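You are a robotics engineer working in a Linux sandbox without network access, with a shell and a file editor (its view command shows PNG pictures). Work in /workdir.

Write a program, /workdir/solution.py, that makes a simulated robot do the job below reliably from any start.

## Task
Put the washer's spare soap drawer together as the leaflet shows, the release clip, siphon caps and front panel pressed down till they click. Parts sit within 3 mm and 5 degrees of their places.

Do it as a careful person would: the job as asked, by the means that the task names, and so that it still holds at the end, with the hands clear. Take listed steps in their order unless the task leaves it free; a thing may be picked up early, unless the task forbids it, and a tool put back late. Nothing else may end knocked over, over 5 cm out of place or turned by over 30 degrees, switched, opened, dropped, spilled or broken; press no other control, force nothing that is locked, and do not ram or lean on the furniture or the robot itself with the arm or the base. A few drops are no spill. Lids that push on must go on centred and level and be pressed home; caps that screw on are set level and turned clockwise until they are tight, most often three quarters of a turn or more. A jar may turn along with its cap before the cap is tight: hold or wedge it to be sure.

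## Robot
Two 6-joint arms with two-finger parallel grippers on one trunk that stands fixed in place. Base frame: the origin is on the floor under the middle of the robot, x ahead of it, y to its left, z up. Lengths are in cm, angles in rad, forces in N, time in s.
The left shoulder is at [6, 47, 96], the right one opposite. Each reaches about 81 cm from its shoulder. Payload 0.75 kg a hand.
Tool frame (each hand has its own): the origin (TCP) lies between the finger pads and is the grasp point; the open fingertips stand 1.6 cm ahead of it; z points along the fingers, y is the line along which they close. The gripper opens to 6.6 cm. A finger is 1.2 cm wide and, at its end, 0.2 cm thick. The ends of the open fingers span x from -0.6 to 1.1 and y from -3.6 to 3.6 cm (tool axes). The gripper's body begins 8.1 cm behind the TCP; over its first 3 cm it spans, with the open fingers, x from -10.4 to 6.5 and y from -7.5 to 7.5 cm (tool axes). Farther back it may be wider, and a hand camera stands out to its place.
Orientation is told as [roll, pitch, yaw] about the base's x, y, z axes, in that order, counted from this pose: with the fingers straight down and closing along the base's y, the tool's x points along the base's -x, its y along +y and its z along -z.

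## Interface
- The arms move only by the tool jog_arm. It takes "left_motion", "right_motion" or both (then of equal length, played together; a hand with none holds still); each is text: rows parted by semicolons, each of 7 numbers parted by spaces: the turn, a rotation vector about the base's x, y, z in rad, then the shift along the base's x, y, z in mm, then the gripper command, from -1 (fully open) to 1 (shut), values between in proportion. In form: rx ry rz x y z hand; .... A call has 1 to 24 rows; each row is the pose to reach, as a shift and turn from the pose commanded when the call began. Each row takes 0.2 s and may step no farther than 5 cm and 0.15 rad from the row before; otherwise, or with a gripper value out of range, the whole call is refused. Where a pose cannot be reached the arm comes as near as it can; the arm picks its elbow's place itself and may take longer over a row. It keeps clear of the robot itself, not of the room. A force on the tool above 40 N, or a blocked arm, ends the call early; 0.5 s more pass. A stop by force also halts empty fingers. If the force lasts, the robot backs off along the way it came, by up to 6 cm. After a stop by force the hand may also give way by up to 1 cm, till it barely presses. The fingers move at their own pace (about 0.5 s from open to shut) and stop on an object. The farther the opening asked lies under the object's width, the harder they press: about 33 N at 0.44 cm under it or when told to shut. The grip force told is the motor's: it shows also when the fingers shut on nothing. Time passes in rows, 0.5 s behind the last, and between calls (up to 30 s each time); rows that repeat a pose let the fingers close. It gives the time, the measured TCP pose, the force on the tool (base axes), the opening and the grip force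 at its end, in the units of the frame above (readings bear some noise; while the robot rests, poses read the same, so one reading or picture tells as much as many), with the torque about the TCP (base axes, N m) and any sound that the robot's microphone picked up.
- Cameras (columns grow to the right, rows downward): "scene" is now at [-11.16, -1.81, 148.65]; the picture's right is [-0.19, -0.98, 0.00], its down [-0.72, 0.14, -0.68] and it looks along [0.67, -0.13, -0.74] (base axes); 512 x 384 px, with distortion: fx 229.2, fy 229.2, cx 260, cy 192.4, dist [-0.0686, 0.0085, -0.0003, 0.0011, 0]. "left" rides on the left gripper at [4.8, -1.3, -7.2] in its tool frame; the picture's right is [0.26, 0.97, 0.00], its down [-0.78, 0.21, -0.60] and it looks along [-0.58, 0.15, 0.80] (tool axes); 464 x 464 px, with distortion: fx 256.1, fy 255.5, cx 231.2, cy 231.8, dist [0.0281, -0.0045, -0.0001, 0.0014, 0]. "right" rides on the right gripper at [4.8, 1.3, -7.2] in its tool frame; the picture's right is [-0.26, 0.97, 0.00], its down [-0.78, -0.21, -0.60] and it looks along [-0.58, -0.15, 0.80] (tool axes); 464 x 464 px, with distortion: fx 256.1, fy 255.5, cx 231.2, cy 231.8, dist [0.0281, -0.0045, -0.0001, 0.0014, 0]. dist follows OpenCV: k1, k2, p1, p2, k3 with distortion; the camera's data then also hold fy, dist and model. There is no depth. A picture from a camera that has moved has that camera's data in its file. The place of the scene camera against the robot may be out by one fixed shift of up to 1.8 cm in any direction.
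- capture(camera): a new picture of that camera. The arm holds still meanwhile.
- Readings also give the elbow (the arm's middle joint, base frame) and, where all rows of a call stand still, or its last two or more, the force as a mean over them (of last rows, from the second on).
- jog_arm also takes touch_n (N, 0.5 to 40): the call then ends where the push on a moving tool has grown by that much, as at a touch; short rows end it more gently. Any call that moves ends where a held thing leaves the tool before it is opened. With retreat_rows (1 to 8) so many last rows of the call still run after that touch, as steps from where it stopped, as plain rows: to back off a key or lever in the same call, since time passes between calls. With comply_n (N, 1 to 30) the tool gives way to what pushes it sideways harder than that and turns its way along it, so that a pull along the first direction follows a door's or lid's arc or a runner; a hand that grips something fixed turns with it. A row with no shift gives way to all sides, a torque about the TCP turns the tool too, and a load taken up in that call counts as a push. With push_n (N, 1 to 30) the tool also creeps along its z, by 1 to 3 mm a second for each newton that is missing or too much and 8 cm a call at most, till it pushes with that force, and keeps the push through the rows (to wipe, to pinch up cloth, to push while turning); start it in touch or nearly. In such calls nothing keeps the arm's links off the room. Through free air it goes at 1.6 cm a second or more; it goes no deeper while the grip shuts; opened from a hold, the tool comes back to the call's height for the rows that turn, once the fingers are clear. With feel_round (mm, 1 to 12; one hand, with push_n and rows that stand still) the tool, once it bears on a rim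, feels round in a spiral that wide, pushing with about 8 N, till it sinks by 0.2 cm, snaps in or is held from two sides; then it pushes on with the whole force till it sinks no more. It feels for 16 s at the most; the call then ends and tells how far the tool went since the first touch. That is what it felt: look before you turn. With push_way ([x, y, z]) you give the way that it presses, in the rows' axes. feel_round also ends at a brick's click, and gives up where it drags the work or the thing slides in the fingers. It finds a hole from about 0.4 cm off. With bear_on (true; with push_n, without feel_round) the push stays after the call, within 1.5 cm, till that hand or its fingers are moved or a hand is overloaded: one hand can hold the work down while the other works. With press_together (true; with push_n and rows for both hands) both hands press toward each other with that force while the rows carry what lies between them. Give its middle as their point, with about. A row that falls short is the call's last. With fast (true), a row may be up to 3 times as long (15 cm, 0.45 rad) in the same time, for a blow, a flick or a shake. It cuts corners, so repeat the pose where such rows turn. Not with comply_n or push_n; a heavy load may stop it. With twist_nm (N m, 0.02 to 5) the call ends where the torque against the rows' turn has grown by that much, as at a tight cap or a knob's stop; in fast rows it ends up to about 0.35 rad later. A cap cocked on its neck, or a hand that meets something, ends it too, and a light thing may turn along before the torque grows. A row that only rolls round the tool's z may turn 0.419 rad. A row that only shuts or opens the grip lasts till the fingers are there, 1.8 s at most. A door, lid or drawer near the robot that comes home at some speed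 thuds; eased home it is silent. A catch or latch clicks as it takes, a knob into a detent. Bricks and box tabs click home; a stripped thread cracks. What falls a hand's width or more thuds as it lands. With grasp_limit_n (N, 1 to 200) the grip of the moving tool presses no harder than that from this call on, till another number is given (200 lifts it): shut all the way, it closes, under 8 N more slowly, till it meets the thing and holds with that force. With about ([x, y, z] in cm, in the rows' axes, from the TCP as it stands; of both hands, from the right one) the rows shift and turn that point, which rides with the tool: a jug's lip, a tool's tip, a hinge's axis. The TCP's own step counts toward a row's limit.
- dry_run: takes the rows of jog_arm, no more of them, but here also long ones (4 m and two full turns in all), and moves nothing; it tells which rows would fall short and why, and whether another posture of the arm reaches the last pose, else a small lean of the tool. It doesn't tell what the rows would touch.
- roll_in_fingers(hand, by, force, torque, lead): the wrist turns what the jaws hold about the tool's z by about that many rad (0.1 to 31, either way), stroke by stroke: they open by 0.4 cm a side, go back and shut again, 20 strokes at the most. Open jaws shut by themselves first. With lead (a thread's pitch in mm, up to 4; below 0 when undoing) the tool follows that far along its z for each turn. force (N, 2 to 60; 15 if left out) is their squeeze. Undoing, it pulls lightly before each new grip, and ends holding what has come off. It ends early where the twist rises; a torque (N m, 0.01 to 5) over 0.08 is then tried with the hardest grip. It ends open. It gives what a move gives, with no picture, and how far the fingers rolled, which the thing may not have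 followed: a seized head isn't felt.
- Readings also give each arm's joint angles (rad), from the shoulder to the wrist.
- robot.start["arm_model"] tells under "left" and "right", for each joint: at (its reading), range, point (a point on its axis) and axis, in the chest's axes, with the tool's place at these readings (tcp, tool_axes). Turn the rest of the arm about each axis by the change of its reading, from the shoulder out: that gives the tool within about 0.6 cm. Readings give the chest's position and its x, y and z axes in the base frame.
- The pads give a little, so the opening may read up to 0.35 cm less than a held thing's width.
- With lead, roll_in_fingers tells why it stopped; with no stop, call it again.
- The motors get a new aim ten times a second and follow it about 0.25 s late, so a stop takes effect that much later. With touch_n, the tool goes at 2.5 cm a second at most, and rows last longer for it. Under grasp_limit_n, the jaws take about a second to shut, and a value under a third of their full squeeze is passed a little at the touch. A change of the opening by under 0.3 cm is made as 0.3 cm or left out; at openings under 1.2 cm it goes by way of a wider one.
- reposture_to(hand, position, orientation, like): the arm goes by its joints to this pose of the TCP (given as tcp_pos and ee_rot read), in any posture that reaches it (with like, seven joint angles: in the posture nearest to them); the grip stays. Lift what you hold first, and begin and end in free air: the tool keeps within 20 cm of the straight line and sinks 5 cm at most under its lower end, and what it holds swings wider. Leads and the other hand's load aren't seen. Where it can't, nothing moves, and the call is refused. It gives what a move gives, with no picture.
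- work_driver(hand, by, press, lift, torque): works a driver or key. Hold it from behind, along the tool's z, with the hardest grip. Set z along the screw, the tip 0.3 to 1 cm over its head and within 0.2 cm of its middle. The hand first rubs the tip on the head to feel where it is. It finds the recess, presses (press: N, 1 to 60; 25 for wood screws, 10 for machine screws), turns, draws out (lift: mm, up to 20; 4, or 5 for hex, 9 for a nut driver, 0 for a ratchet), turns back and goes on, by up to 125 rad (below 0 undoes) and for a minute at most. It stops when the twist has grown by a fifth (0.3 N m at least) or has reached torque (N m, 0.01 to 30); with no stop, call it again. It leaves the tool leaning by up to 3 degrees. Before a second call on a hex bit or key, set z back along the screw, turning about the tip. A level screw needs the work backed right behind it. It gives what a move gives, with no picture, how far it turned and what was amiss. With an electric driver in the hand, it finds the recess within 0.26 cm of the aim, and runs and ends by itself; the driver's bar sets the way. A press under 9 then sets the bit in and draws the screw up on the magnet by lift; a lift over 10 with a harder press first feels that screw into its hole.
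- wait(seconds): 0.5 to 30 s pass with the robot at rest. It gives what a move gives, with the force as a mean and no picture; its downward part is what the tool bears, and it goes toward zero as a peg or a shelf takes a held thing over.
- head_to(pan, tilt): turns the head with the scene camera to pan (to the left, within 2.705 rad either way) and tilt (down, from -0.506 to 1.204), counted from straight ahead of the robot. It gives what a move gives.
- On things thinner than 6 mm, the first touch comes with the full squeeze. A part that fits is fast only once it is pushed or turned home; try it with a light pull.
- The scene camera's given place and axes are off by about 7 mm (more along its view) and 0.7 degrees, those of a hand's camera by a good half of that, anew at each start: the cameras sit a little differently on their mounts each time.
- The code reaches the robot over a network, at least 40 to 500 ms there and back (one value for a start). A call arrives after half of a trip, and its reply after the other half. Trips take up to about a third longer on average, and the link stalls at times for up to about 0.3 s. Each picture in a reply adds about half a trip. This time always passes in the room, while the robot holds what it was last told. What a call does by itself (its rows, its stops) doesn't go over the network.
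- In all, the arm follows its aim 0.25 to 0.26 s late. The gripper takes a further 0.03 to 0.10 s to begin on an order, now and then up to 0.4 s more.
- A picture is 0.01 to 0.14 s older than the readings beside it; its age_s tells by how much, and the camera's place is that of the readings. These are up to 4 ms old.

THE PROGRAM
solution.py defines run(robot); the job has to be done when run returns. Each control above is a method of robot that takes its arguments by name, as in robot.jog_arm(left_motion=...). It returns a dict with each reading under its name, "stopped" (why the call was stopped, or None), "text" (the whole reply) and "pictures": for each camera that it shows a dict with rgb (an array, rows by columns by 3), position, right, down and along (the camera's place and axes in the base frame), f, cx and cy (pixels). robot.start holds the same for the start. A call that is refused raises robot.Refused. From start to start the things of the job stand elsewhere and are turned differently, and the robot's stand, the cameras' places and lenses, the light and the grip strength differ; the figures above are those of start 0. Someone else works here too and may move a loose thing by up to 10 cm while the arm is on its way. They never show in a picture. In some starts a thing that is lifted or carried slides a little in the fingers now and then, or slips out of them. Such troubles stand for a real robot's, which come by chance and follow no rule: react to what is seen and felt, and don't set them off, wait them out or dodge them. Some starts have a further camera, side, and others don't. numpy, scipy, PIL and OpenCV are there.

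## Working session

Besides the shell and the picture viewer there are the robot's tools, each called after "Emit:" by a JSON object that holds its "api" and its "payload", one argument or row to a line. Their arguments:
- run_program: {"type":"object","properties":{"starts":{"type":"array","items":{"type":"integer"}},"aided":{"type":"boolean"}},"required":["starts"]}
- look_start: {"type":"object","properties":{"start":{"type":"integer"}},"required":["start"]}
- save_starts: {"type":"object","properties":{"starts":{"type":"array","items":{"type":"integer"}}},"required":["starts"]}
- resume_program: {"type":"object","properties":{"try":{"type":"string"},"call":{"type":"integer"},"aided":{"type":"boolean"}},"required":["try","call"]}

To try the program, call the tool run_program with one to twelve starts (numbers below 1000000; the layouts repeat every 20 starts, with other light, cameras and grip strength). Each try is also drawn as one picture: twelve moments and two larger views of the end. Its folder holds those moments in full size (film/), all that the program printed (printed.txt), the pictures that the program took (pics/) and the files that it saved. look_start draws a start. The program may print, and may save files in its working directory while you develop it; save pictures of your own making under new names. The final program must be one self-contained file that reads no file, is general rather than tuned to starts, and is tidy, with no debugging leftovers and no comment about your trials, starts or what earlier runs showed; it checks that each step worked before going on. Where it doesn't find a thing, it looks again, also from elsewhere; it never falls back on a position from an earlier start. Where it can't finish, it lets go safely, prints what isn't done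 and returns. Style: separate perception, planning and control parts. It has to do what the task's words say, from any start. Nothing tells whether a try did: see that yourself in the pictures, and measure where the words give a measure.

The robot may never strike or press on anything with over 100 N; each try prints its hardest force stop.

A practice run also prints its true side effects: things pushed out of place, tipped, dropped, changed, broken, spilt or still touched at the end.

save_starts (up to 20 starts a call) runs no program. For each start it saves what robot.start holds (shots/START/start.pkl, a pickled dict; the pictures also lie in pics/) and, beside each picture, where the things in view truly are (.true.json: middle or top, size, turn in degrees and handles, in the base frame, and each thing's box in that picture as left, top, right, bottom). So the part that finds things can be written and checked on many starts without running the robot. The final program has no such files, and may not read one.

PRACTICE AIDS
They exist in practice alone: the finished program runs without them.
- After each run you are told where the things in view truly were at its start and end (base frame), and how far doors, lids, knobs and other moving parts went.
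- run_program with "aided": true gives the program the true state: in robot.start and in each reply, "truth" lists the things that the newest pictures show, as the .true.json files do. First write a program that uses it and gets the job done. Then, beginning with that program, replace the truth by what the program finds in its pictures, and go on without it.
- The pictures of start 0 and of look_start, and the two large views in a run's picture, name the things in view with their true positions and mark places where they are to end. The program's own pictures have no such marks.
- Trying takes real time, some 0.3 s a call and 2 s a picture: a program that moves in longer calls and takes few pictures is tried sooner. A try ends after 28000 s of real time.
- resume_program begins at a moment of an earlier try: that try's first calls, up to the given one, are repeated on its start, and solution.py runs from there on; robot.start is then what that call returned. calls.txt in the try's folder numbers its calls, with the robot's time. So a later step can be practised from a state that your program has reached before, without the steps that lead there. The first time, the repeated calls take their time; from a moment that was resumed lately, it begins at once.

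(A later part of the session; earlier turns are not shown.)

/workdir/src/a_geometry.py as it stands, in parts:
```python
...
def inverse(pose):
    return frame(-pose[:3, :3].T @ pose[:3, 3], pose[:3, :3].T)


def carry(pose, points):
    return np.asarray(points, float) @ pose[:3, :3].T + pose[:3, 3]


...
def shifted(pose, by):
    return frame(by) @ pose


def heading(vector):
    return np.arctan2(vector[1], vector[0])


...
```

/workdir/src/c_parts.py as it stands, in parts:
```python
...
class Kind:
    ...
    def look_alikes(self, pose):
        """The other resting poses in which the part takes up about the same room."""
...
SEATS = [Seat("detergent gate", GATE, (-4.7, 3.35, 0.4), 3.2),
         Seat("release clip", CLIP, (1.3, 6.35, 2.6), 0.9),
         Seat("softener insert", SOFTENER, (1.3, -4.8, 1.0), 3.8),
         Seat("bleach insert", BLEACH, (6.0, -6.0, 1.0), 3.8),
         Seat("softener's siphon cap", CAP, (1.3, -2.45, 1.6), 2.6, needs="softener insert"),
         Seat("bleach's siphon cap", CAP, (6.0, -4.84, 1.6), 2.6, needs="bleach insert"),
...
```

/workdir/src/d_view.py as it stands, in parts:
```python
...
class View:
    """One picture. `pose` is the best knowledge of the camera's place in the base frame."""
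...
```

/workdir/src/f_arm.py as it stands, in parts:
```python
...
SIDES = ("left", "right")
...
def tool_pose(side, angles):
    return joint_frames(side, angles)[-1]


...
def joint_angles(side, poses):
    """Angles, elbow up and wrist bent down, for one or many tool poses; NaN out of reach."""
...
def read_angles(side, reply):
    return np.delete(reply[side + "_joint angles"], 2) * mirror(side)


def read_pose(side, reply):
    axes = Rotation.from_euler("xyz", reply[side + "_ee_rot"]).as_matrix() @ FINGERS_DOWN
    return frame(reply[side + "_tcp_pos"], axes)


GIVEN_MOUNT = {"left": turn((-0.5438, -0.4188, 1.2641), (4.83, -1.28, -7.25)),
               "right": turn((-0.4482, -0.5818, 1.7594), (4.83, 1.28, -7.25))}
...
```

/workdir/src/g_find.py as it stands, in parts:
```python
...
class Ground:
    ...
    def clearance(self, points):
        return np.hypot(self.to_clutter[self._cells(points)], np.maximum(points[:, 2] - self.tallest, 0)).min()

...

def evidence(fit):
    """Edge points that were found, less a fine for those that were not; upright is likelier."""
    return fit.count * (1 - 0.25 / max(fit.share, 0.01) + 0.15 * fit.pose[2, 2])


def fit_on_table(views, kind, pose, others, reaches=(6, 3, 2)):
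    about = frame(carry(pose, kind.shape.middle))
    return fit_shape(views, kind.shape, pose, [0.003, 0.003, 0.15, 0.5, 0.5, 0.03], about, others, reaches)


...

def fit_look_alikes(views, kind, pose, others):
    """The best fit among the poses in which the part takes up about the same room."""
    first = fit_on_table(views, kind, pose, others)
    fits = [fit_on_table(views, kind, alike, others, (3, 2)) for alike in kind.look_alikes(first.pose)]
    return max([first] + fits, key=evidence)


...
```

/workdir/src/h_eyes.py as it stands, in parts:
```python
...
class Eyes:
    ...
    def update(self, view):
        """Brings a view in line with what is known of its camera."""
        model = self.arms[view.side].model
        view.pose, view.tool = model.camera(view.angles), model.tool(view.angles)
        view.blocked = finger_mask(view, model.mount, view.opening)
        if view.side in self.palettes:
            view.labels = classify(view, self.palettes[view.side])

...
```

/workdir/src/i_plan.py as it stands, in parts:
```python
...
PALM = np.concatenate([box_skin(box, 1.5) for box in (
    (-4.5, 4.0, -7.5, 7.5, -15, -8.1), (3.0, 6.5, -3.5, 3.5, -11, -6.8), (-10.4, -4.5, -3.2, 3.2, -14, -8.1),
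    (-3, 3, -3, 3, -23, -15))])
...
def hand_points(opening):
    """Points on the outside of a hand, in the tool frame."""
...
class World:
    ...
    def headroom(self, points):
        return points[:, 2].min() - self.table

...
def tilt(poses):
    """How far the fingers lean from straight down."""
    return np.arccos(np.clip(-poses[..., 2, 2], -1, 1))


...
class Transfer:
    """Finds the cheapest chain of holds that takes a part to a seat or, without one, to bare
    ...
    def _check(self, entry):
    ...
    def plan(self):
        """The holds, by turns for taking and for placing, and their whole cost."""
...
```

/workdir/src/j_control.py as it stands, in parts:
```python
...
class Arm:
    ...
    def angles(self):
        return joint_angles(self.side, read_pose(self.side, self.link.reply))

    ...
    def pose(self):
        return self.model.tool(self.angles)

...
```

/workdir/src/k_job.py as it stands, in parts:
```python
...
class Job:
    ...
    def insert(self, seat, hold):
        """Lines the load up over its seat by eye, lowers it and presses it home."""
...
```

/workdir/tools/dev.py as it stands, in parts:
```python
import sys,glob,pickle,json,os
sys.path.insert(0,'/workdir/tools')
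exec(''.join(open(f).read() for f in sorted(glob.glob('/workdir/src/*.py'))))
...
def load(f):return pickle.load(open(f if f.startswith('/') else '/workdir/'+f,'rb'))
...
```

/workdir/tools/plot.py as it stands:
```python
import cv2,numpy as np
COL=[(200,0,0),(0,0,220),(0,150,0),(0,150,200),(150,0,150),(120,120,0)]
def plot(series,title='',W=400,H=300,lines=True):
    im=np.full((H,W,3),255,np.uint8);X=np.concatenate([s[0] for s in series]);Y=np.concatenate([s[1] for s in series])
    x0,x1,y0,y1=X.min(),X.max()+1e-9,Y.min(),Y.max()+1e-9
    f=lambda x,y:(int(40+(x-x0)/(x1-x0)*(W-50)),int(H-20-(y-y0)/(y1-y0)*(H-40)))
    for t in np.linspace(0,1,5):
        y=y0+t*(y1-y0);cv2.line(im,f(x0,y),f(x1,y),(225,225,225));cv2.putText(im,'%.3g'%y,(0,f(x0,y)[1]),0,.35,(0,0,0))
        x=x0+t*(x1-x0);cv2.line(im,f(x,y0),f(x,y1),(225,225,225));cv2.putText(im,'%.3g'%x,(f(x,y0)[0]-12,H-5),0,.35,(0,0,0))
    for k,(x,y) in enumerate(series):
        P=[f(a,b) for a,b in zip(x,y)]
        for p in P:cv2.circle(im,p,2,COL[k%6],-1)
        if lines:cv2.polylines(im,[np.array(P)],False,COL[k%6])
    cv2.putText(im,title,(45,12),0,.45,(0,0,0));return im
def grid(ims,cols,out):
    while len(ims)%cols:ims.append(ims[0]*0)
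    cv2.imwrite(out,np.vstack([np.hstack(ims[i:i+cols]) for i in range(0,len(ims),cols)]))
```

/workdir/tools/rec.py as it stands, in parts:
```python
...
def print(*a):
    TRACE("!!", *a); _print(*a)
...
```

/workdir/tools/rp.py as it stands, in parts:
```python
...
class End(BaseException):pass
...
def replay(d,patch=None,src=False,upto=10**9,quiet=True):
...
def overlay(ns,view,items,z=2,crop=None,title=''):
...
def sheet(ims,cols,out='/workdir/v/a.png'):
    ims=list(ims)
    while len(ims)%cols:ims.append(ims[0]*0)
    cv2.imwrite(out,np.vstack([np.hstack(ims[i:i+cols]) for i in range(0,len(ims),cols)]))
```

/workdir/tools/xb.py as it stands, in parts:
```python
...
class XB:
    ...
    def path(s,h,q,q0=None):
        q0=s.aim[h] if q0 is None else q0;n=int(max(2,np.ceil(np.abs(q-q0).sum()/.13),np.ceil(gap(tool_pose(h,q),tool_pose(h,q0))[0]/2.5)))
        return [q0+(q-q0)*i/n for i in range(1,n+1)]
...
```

```bash
cd /workdir && cat > /tmp/t12.py <<'E'
import sys;sys.path.insert(0,'/workdir/tools')
from rp import *
def patch(ns):
    A=ns['Arm'];s0=A.settle;p0=A.play
    def settle(s,pose,point,tol,tries=6):
        s._goal=s.model.angles(pose);s._t=ns['carry'](pose,point);s._p=point;s._n=0
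        r=s0(s,pose,point,tol,tries);s._goal=None;return r
    def play(s,aims):
        p0(s,aims)
        if getattr(s,'_goal',None) is not None:
            L.append((ns['fake'].i,s._n,s.side,s._goal,aims[-1],aims[1]-aims[-1],s.angles,ns['carry'](s.pose,s._p)-s._t));s._n+=1
    A.settle=settle;A.play=play
import pickle
for d in ('017_start16','017_start3'):
    L=[];ns=replay(d,patch);pickle.dump(L,open(f'/tmp/settle_{d}.pkl','wb'))
L=pickle.load(open('/tmp/settle_017_start16.pkl','rb'))
np.set_printoptions(precision=0,suppress=True,linewidth=200)
for i,n,side,g,a,b,q,m in L:
    if 560<i<625:print(i,n,side[0],'aim',(a-g)*1e3,'err',(q-g)*1e3,'back',np.sign(b),np.round(m*100))
print(g*1000)
E
OMP_NUM_THREADS=1 python3 /tmp/t12.py
```

```text
561 0 l aim [ 2. -7. -4. -3. -2. -2.] err [-3.  0.  0.  3. -2.  4.] back [-1. -1. -1.  1.  1.  1.] [-3. -9. -2.]
562 1 l aim [ 4. -7. -4. -5. -1. -4.] err [ 1. -1. -2. -1.  2. -0.] back [-1. -1. -1.  1.  1.  1.] [ 3. -2. 11.]
563 2 l aim [ 4. -7. -3. -5. -2. -4.] err [ 1. -2.  7. -2. -7. -1.] back [-1. -1. -1.  1.  1.  1.] [-1.  4. -8.]
565 0 l aim [ 2. -7. -4. -3. -2. -2.] err [-4. -4. -0.  3.  1. -2.] back [-1. -1. -1.  1.  1.  1.] [ -7. -13.  21.]
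566 1 l aim [ 5. -4. -4. -5. -3. -0.] err [ 2. -2.  5.  1. -4.  7.] back [-1. -1. -1.  1.  1.  1.] [ 7. 14. -4.]
567 2 l aim [ 4. -3. -6. -5. -1. -3.] err [ 2. -0.  1. -1.  2.  2.] back [-1. -1. -1.  1.  1.  1.] [-2. 11. -3.]
568 3 l aim [ 3. -3. -7. -5. -2. -4.] err [ 1.  1.  1. -3. -6.  0.] back [-1. -1. -1.  1.  1.  1.] [  5. -10.  -6.]
569 4 l aim [ 3. -3. -8. -4.  1. -4.] err [ 1. -1.  2.  0. -3. -1.] back [-1. -1. -1.  1.  1.  1.] [ 4.  2. -2.]
577 0 l aim [ 2. -7. -4. -3. -2. -2.] err [-1. -3.  1.  3. -3.  0.] back [-1. -1. -1.  1.  1.  1.] [ 4. -5. 10.]
578 1 l aim [ 3. -5. -5. -5. -1. -2.] err [-1.  2. -0. -2. -1.  0.] back [-1. -1. -1.  1.  1.  1.] [-7. -7. -7.]
579 2 l aim [ 3. -6. -5. -4. -0. -2.] err [ 1. -1. -1. -1.  5.  4.] back [-1. -1. -1.  1.  1.  1.] [-1.  8.  8.]
580 3 l aim [ 3. -5. -5. -3. -2. -4.] err [-1. -4.  7.  1. -5. -3.] back [-1. -1. -1.  1.  1.  1.] [-3.  4.  4.]
581 4 l aim [ 3. -3. -8. -4. -0. -3.] err [-1. -2.  5. -0. -1.  4.] back [-1. -1. -1.  1.  1.  1.] [-12.   6.  -5.]
582 5 l aim [  3.  -3. -10.  -4.   0.  -4.] err [ 0. -0.  2. -2. -4. -1.] back [-1. -1. -1.  1.  1.  1.] [ 1. -4. -4.]
584 0 l aim [ 2. -7. -4. -3. -2. -2.] err [ -1.  -5.  13.   0. -10.   2.] back [-1. -1. -1.  1.  1.  1.] [-10.   6.  -9.]
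585 1 l aim [  3.  -3. -13.  -3.   5.  -3.] err [-3. -1. -2.  1.  3. -4.] back [-1. -1. -1.  1.  1.  1.] [-8. -6.  8.]
586 2 l aim [  4.  -3. -12.  -4.   3.  -1.] err [-1. -2.  2.  1.  1.  3.] back [-1. -1. -1.  1.  1.  1.] [-6.  2.  3.]
587 3 l aim [  4.  -2. -13.  -4.   3.  -2.] err [ 0.  2. -2. -2. -2.  5.] back [-1. -1. -1.  1.  1.  1.] [  3. -11.  -2.]
588 4 l aim [  4.  -3. -12.  -3.   4.  -5.] err [ 1.  4. -7.  1.  4.  1.] back [-1. -1. -1.  1.  1.  1.] [12. -1. -1.]
589 5 l aim [ 4. -5. -9. -4.  2. -5.] err [-0. -6.  8. -0. -6. -4.] back [-1. -1. -1.  1.  1.  1.] [-5.  2.  8.]
591 0 l aim [ 2. -7. -4. -3. -2. -2.] err [ -5. -10.  16.  -1. -13.  -3.] back [-1. -1. -1.  1.  1.  1.] [-26. -10.   8.]
592 1 l aim [  5.   0. -15.  -2.   6.   0.] err [-0.  4. -9.  1.  5.  3.] back [-1. -1. -1.  1.  1.  1.] [11. -8.  3.]
593 2 l aim [  5.  -2. -11.  -3.   4.  -1.] err [ 1. -0.  3.  1. -6.  3.] back [-1. -1. -1.  1.  1.  1.] [ 9.  2. -9.]
594 3 l aim [  5.  -2. -13.  -3.   7.  -3.] err [ 1.  4. -4.  2.  2.  1.] back [-1. -1. -1.  1.  1.  1.] [ 7.  5. -9.]
595 4 l aim [  5.  -3. -11.  -4.   6.  -3.] err [-1.  2. -4.  3.  4. -1.] back [-1. -1. -1.  1.  1.  1.] [ 3. -0.  0.]
597 0 l aim [ 2. -7. -4. -3. -2. -2.] err [ 1. -6.  9. -1. -5.  7.] back [-1. -1. -1.  1.  1.  1.] [-6.  9.  7.]
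598 1 l aim [  1.  -2. -11.  -2.   1.  -7.] err [-4.  1. -1.  2. -2. -4.] back [-1. -1. -1.  1.  1.  1.] [ -7. -17.   1.]
599 2 l aim [  3.  -3. -10.  -3.   2.  -5.] err [ 0.  2. -3.  2.  1. -5.] back [-1. -1. -1.  1.  1.  1.] [ 7. -0. -2.]
600 3 l aim [ 3. -4. -8. -4.  1. -3.] err [-0.  4. -1.  2.  2.  3.] back [-1. -1. -1.  1.  1.  1.] [ -2.   8. -14.]
601 4 l aim [ 3. -5. -8. -5. -0. -4.] err [ 0. -6. 11. -1. -7. -3.] back [-1. -1. -1.  1.  1.  1.] [-9.  8.  2.]
602 5 l aim [  3.  -3. -13.  -4.   3.  -3.] err [ 2. -2.  1. -3. -2.  2.] back [-1. -1. -1.  1.  1.  1.] [ 7. -3.  8.]
[ -864.   560.  1398.   -37.  1165. -2295.]
```

```bash
cd /workdir && cat > /tmp/t13.py <<'E'
exec(open('/workdir/tools/dev.py').read())
for d in ('017_start16','017_start3','017_start5'):
    R=load(f'runs/{d}/rec.pkl');S=R[0][2]
    off={h:np.array(S['pictures'][h]['position'])-(read_pose(h,S)@GIVEN_MOUNT[h])[:3,3] for h in SIDES}
    A=[];B=[];C=[];P=[]
    for i,(n,k,o) in enumerate(R):
        if n=='capture' and R[i-1][0]=='jog_arm':
            h=k['camera'];p=R[i-1][2];v=View(o['pictures'][h])
            qc=joint_angles(h,shifted(v.pose,-off[h])@inverse(GIVEN_MOUNT[h]));qa=joint_angles(h,read_pose(h,p));qb=read_angles(h,p)
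            A.append(qa-qb);B.append(qc-qb);C.append(qa-qc)
            P.append(np.r_[(tool_pose(h,qa)-tool_pose(h,qb))[:3,3],(tool_pose(h,qc)-tool_pose(h,qb))[:3,3],(tool_pose(h,qa)-tool_pose(h,qc))[:3,3]])
    print(d,len(A),'keys',[k for k in o.keys()][:8])
    for nm,D in (('pose-joint',A),('cam-joint',B),('pose-cam',C)):print('  ',nm,np.nanmean(D,0)*1e3,np.nanstd(D,0)*1e3)
    print('   mm',np.nanmean(P,0)*10,np.nanstd(P,0)*10)
E
OMP_NUM_THREADS=1 python3 /tmp/t13.py;  awk '/^front panel \[/{f++} f==4' runs/017_start16/trace.txt | grep -v "^    " | cut -c1-120 | head -50
```

```text
017_start16 127 keys ['stopped', 'text', 'time_s', 'left_tcp_pos', 'left_ee_rot', 'left_ft_force', 'left_ft_torque', 'left_width']
   pose-joint [-0.11  0.08  0.    0.18 -0.06 -0.48] [0.65 0.8  1.32 1.07 1.34 1.35]
   cam-joint [ 0.21  0.37 -0.36  0.39  1.02 -0.59] [0.67 0.85 1.13 1.21 1.59 0.99]
   pose-cam [-0.33 -0.29  0.36 -0.21 -1.08  0.11] [0.43 0.79 1.43 1.27 1.6  1.31]
   mm [ 0.01  0.   -0.04 -0.06  0.26 -0.09  0.08 -0.26  0.04] [0.3  0.31 0.38 0.29 0.31 0.4  0.15 0.18 0.21]
017_start3 86 keys ['stopped', 'text', 'time_s', 'left_tcp_pos', 'left_ee_rot', 'left_ft_force', 'left_ft_torque', 'left_width']
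   pose-joint [-0.05 -0.05  0.11 -0.   -0.25 -0.29] [0.68 0.96 1.61 1.11 1.64 1.45]
   cam-joint [ 0.11  0.49 -0.84 -0.06  0.29  0.39] [0.71 0.99 1.71 1.12 1.85 1.33]
   pose-cam [-0.17 -0.54  0.95  0.06 -0.55 -0.68] [0.41 0.99 2.13 1.02 1.8  1.25]
   mm [ 0.03 -0.03  0.02  0.09  0.   -0.   -0.06 -0.04  0.02] [0.3  0.3  0.39 0.29 0.38 0.46 0.2  0.23 0.32]
017_start5 212 keys ['stopped', 'text', 'time_s', 'left_tcp_pos', 'left_ee_rot', 'left_ft_force', 'left_ft_torque', 'left_width']
   pose-joint [-0.03  0.27 -0.33  0.27  0.45  0.36] [0.64 0.93 1.57 1.36 1.46 1.55]
   cam-joint [-0.21  2.4  -3.93  2.22  2.01  0.05] [0.79 0.96 1.64 2.41 1.38 2.74]
   pose-cam [ 0.18 -2.13  3.6  -1.95 -1.56  0.32] [0.55 1.01 1.96 2.19 1.59 2.54]
   mm [-0.02 -0.02 -0.1   0.1   0.29 -0.34 -0.12 -0.3   0.23] [0.31 0.29 0.42 0.34 0.3  0.45 0.17 0.23 0.23]
front panel [('l', 0, 1.4), ('l', 0, 1.4)] t 965.8
# 542 pic
  grasp [-0.05  0.04 -0.17] opening 1.33 1.4
# 553 pic
  held 0.66 120 [-0.   -0.03 -0.01] [-0.63  0.11 -0.14]
# 557 pic
  held 0.71 123 [0.02 0.   0.01] [-0.09  0.14 -0.05]
  body 0.68 116 [ 0.    0.   -0.05]
  miss [-0.18  0.16  7.07] 0.6
# 560 pic
  held 0.72 125 [-0. -0. -0.] [ 0.02  0.12 -0.01]
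  body 0.74 92 [0.02 0.01 0.01]
  miss [-0.05  0.07  5.13] 0.3
# 564 pic
  held 0.7 123 [-0.01  0.01 -0.01] [ 0.09  0.04 -0.05]
  body 0.66 72 [-0.02  0.03 -0.01]
  miss [0.01 0.12 5.08] 0.2
# 570 pic
  held 0.7 121 [-0.    0.01 -0.01] [ 0.11  0.04 -0.07]
  body 0.64 72 [-0.02 -0.03  0.01]
  miss [0.03 0.02 5.19] 0.6
# 574 pic
  held 0.67 113 [ 0.01  0.03 -0.03] [ 0.33 -0.42 -0.18]
  body 0.74 99 [ 0.12 -0.18 -0.  ]
  miss [0.08 0.05 4.53] 1.5
  blocked
# 583 pic
  held 0.67 114 [0.04 0.01 0.01] [ 0.02 -0.29  0.05]
  body 0.76 87 [-0.07 -0.33  0.01]
  miss [0.05 0.28 5.2 ] 0.7
# 590 pic
  held 0.7 120 [0.03 0.   0.02] [-0.   -0.12 -0.01]
  body 0.61 119 [0.04 0.3  0.07]
  miss [-0.1  -0.22  5.1 ] 0.6
# 596 pic
  held 0.69 118 [-0.01  0.    0.  ] [ 0.04 -0.06  0.02]
  body 0.72 102 [-0.06 -0.27 -0.14]
  miss [0.04 0.24 5.33] 0.6
# 603 pic
  held 0.66 112 [-0. -0.  0.] [-0.02  0.03 -0.03]
  body 0.6 114 [0.05 0.26 0.14]
  miss [ 0.01 -0.18  5.03] 0.6
# 614 pic
  held 0.75 116 [0.03 0.01 0.02] [ 0.05 -0.07  0.03]
  body 0.79 47 [ 0.    0.24 -0.06]
!! front panel: the drawer's body is no longer there
# 617 pic
  body 0.48 140 [ 0.52 -0.33  0.01]
body search True [48.45  6.72 73.9 ]
# 619 pic
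```

```bash
cd /workdir && cat > /tmp/t14.py <<'E'
import sys;sys.path.insert(0,'/workdir/tools')
from rp import *
ims=[]
def patch(ns):
    E=ns['Eyes'];t0=E.track_body
    def tb(s,view,*a):
        r=t0(s,view,*a);i=ns['fake'].i
        if i in WANT:
            w=s.world;ims.append(overlay(ns,view,[(w.body.kind.shape,w.body.pose),(w.parts[-1].kind.shape,w.parts[-1].pose)]+[(p.kind.shape,p.pose) for p in w.parts[:-1] if p.seat],1.5,None,str(i)))
        return r
    E.track_body=tb
WANT=(557,583,590,614)
replay('017_start16',patch,upto=616)
sheet(ims,2)
E
OMP_NUM_THREADS=1 python3 /tmp/t14.py
```

```text
replay: End('end at 616')
```

View /workdir/v/a.png

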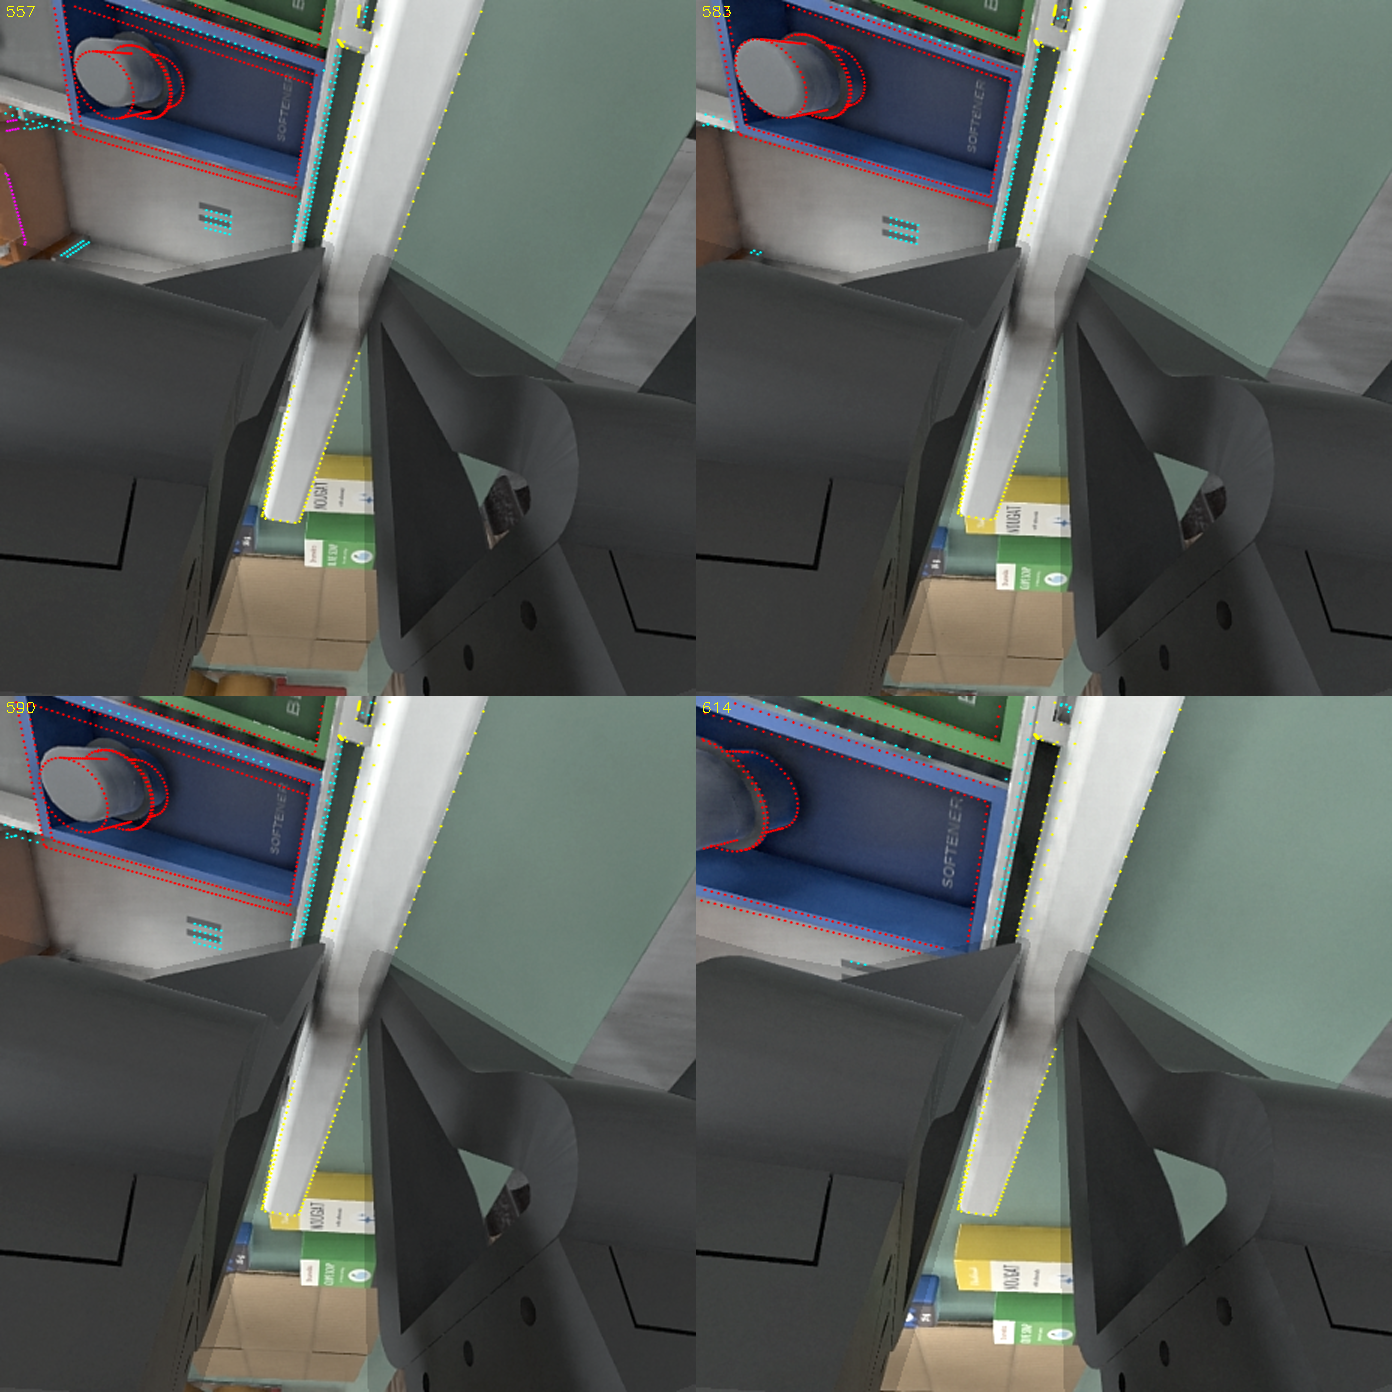

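```bash
cd /workdir && cat > /tmp/t15.py <<'E'
import sys;sys.path.insert(0,'/workdir/tools')
from rp import *
def patch(ns):
    J=ns['Job'];r0=J.recover
    def rec(s):raise End('x')
    J.recover=rec
    m0=J.move
    def mv(s,part,holds,seat=None):
        print(part.name,part.pose[:3,3],[(h.pose[:2,3],round(np.degrees(ns['heading'](h.pose[:3,0]))),h.opening) for h in holds]);m0(s,part,holds,seat)
    J.move=mv
ns=replay('017_start16',patch);globals().update({k:v for k,v in ns.items() if k[0]!='_' and k!='print'})
w=job.world;M=job.eyes.models;th=w.parts[1];print(th.pose[:3,3],np.degrees(heading(th.pose[:3,0])),th.pose[2,2])
T=Transfer(w,M,th,SEATS[1]);print((T.node==0).sum(),(T.node==1).sum());print(T.plan(),len(T.checked))
for e in np.flatnonzero(T.node==0)[:60]:
    T._check(e);h=T.checked[e];hand=carry(h.tool,hand_points(round(h.grasp.width+1,2)))
    if tilt(h.tool)<0.6:print('   ',h.side,round(np.degrees(tilt(h.tool))),h.grasp.width,T.cost[e].round(1),'free %.1f'%w.clearance(hand,[th]),'ground %.1f'%w.ground.clearance(hand),[t.name[:6] for t in w.things if t is not th and t.kind.shape.clearance(carry(inverse(t.pose),hand),1)<.3],'head %.1f %.1f'%(w.headroom(hand),w.headroom(hand[:len(PALM)])))
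cv2.imwrite('/workdir/v/a.png',cv2.resize((w.ground.top*100+w.ground.clutter*150).astype(np.uint8)[::-1,::-1],None,fx=3,fy=3))
E
OMP_NUM_THREADS=1 python3 /tmp/t15.py | head -50
```

```text
detergent gate [29.66 27.4  73.88] [(array([29.66, 27.4 ]), -132, 5.6), (array([52.44, 10.86]), -99, 3.9)]
release clip [52.54 -8.32 73.8 ] [(array([52.54, -8.32]), 54, 5.6), (array([41. , -7.5]), 15, 5.6), (array([41. , -7.5]), 15, 4.8), (array([54.14,  4.53]), -99, 3.1)]
release clip [41.17 -7.3  73.83] [(array([41.17, -7.3 ]), -165, 4.8), (array([54.14,  4.53]), -99, 3.1)]
replay: End('x')
[40.17 -7.56 75.08] 30.65805982075586 0.0006948184380122861
60 28
([], inf) 3223
    left 30 2.2 inf free 0.1 ground 16.0 ['drawer'] head 0.6 4.0
    left 20 2.2 0.6 free 1.5 ground 16.4 [] head 0.6 6.4
    left 30 2.2 inf free 0.1 ground 16.0 ['drawer'] head 0.6 4.0
    left 20 2.2 0.6 free 1.5 ground 16.4 [] head 0.6 6.4
    right 30 3.2 1.5 free 0.8 ground 9.4 [] head 0.6 4.0
    right 20 3.2 0.2 free 2.3 ground 12.0 [] head 0.6 6.4
    right 10 3.2 0.1 free 2.5 ground 13.7 [] head 0.7 8.6
    right 0 3.2 0.1 free 2.5 ground 15.5 [] head 0.7 9.3
    right 10 3.2 0.2 free 1.8 ground 18.0 [] head 0.7 8.1
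    right 30 3.2 2.1 free 0.3 ground 10.1 [] head 0.6 4.0
    right 20 3.2 0.5 free 2.3 ground 12.4 [] head 0.6 6.4
    right 10 3.2 0.4 free 2.5 ground 14.1 [] head 0.7 8.6
    right 0 3.2 0.4 free 2.2 ground 16.3 [] head 0.7 9.3
    right 10 3.2 0.5 free 1.4 ground 18.4 [] head 0.7 8.1
    right 0 2.2 1.0 free 1.3 ground 17.8 [] head 0.7 9.3
    right 10 2.2 2.6 free 0.7 ground 18.4 [] head 0.7 8.1
    right 20 2.2 4.0 free 0.5 ground 19.3 [] head 0.6 6.7
    right 30 2.2 3.9 free 0.4 ground 19.6 [] head 0.6 5.1
    right 20 2.2 0.5 free 1.5 ground 16.4 [] head 0.6 6.4
    right 10 2.2 0.2 free 1.8 ground 17.1 [] head 0.7 8.6
    right 10 3.2 0.3 free 1.2 ground 18.4 [] head 0.7 8.6
    right 0 3.2 0.1 free 2.0 ground 19.3 [] head 0.7 9.3
    right 10 3.2 0.1 free 2.5 ground 17.8 [] head 0.7 8.1
    right 20 3.2 0.2 free 2.4 ground 16.2 [] head 0.6 6.7
    right 30 3.2 0.6 free 1.3 ground 14.2 [] head 0.6 5.1
    right 10 3.2 1.5 free 0.7 ground 18.0 [] head 0.7 8.6
    right 0 3.2 0.4 free 1.5 ground 19.7 [] head 0.7 9.3
    right 10 3.2 0.4 free 2.3 ground 18.2 [] head 0.7 8.1
    right 20 3.2 0.5 free 2.4 ground 16.6 [] head 0.6 6.7
    right 30 3.2 0.8 free 1.3 ground 14.5 [] head 0.6 5.1
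    right 20 2.2 0.5 free 1.5 ground 16.4 [] head 0.6 6.4
    right 10 2.2 0.2 free 1.8 ground 17.1 [] head 0.7 8.6
    right 0 2.2 1.0 free 1.3 ground 17.8 [] head 0.7 9.3
    right 10 2.2 2.6 free 0.7 ground 18.4 [] head 0.7 8.1
    right 20 2.2 4.0 free 0.5 ground 19.3 [] head 0.6 6.7
    right 30 2.2 3.9 free 0.4 ground 19.6 [] head 0.6 5.1
```

```bash
cd /workdir && cat > /tmp/t16.py <<'E'
import sys;sys.path.insert(0,'/workdir/tools')
from rp import *
ims=[]
def patch(ns):
    f0=ns['fit_look_alikes']
    def fl(views,kind,pose,others):
        if kind is ns['CLIP'] and len(views)<=4+1 and ns['fake'].i>40:
            first=ns['fit_on_table'](views,kind,pose,others)
            fits=[first]+[ns['fit_on_table'](views,kind,a,others,(3,2)) for a in kind.look_alikes(first.pose)]
            print(ns['fake'].i,len(views),[(round(f.pose[2,2]),round(f.share,2),round(f.count),round(ns['evidence'](f))) for f in fits])
            b=max(fits[1:],key=ns['evidence'])
            ims.extend([overlay(ns,views[-1],[(kind.shape,f.pose)],3,(130,)) for f in (first,b)])
        return f0(views,kind,pose,others)
    ns['fit_look_alikes']=fl
replay('017_start16',patch,upto=125)
replay('017_start3',patch,upto=125)
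sheet(ims,4)
E
OMP_NUM_THREADS=1 python3 /tmp/t16.py
```

```text
101 4 [(1, np.float64(0.62), 802, 598), (0, np.float64(0.48), 549, 261), (0, np.float64(0.46), 516, 238), (-1, np.float64(0.61), 611, 268)]
replay: End('end at 125')
74 4 [(1, np.float64(0.62), 679, 506), (0, np.float64(0.5), 510, 257), (0, np.float64(0.56), 581, 324), (-1, np.float64(0.61), 523, 229)]
103 1 [(1, np.float64(0.73), 260, 210), (0, np.float64(0.56), 158, 87), (0, np.float64(0.57), 204, 115), (-1, np.float64(0.62), 176, 79)]
replay: End('end at 125')
```

View /workdir/v/a.png

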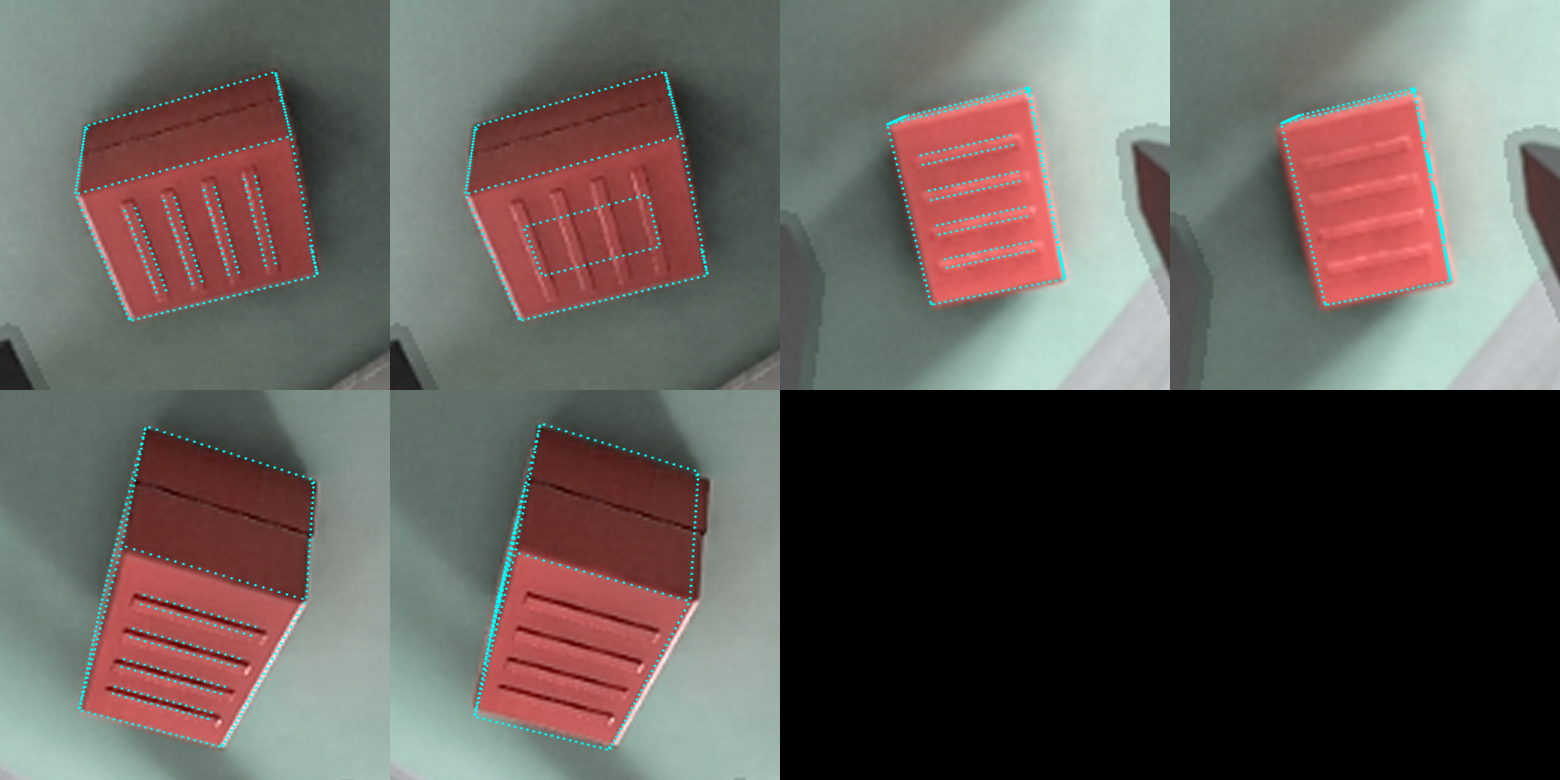

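```bash
cd /workdir; wc -l src/*.py
```

```text
    77 src/a_geometry.py
    93 src/b_shape.py
   149 src/c_parts.py
   123 src/d_view.py
    48 src/e_hand.py
   122 src/f_arm.py
   221 src/g_find.py
   169 src/h_eyes.py
   476 src/i_plan.py
   185 src/j_control.py
   369 src/k_job.py
  2032 total
```

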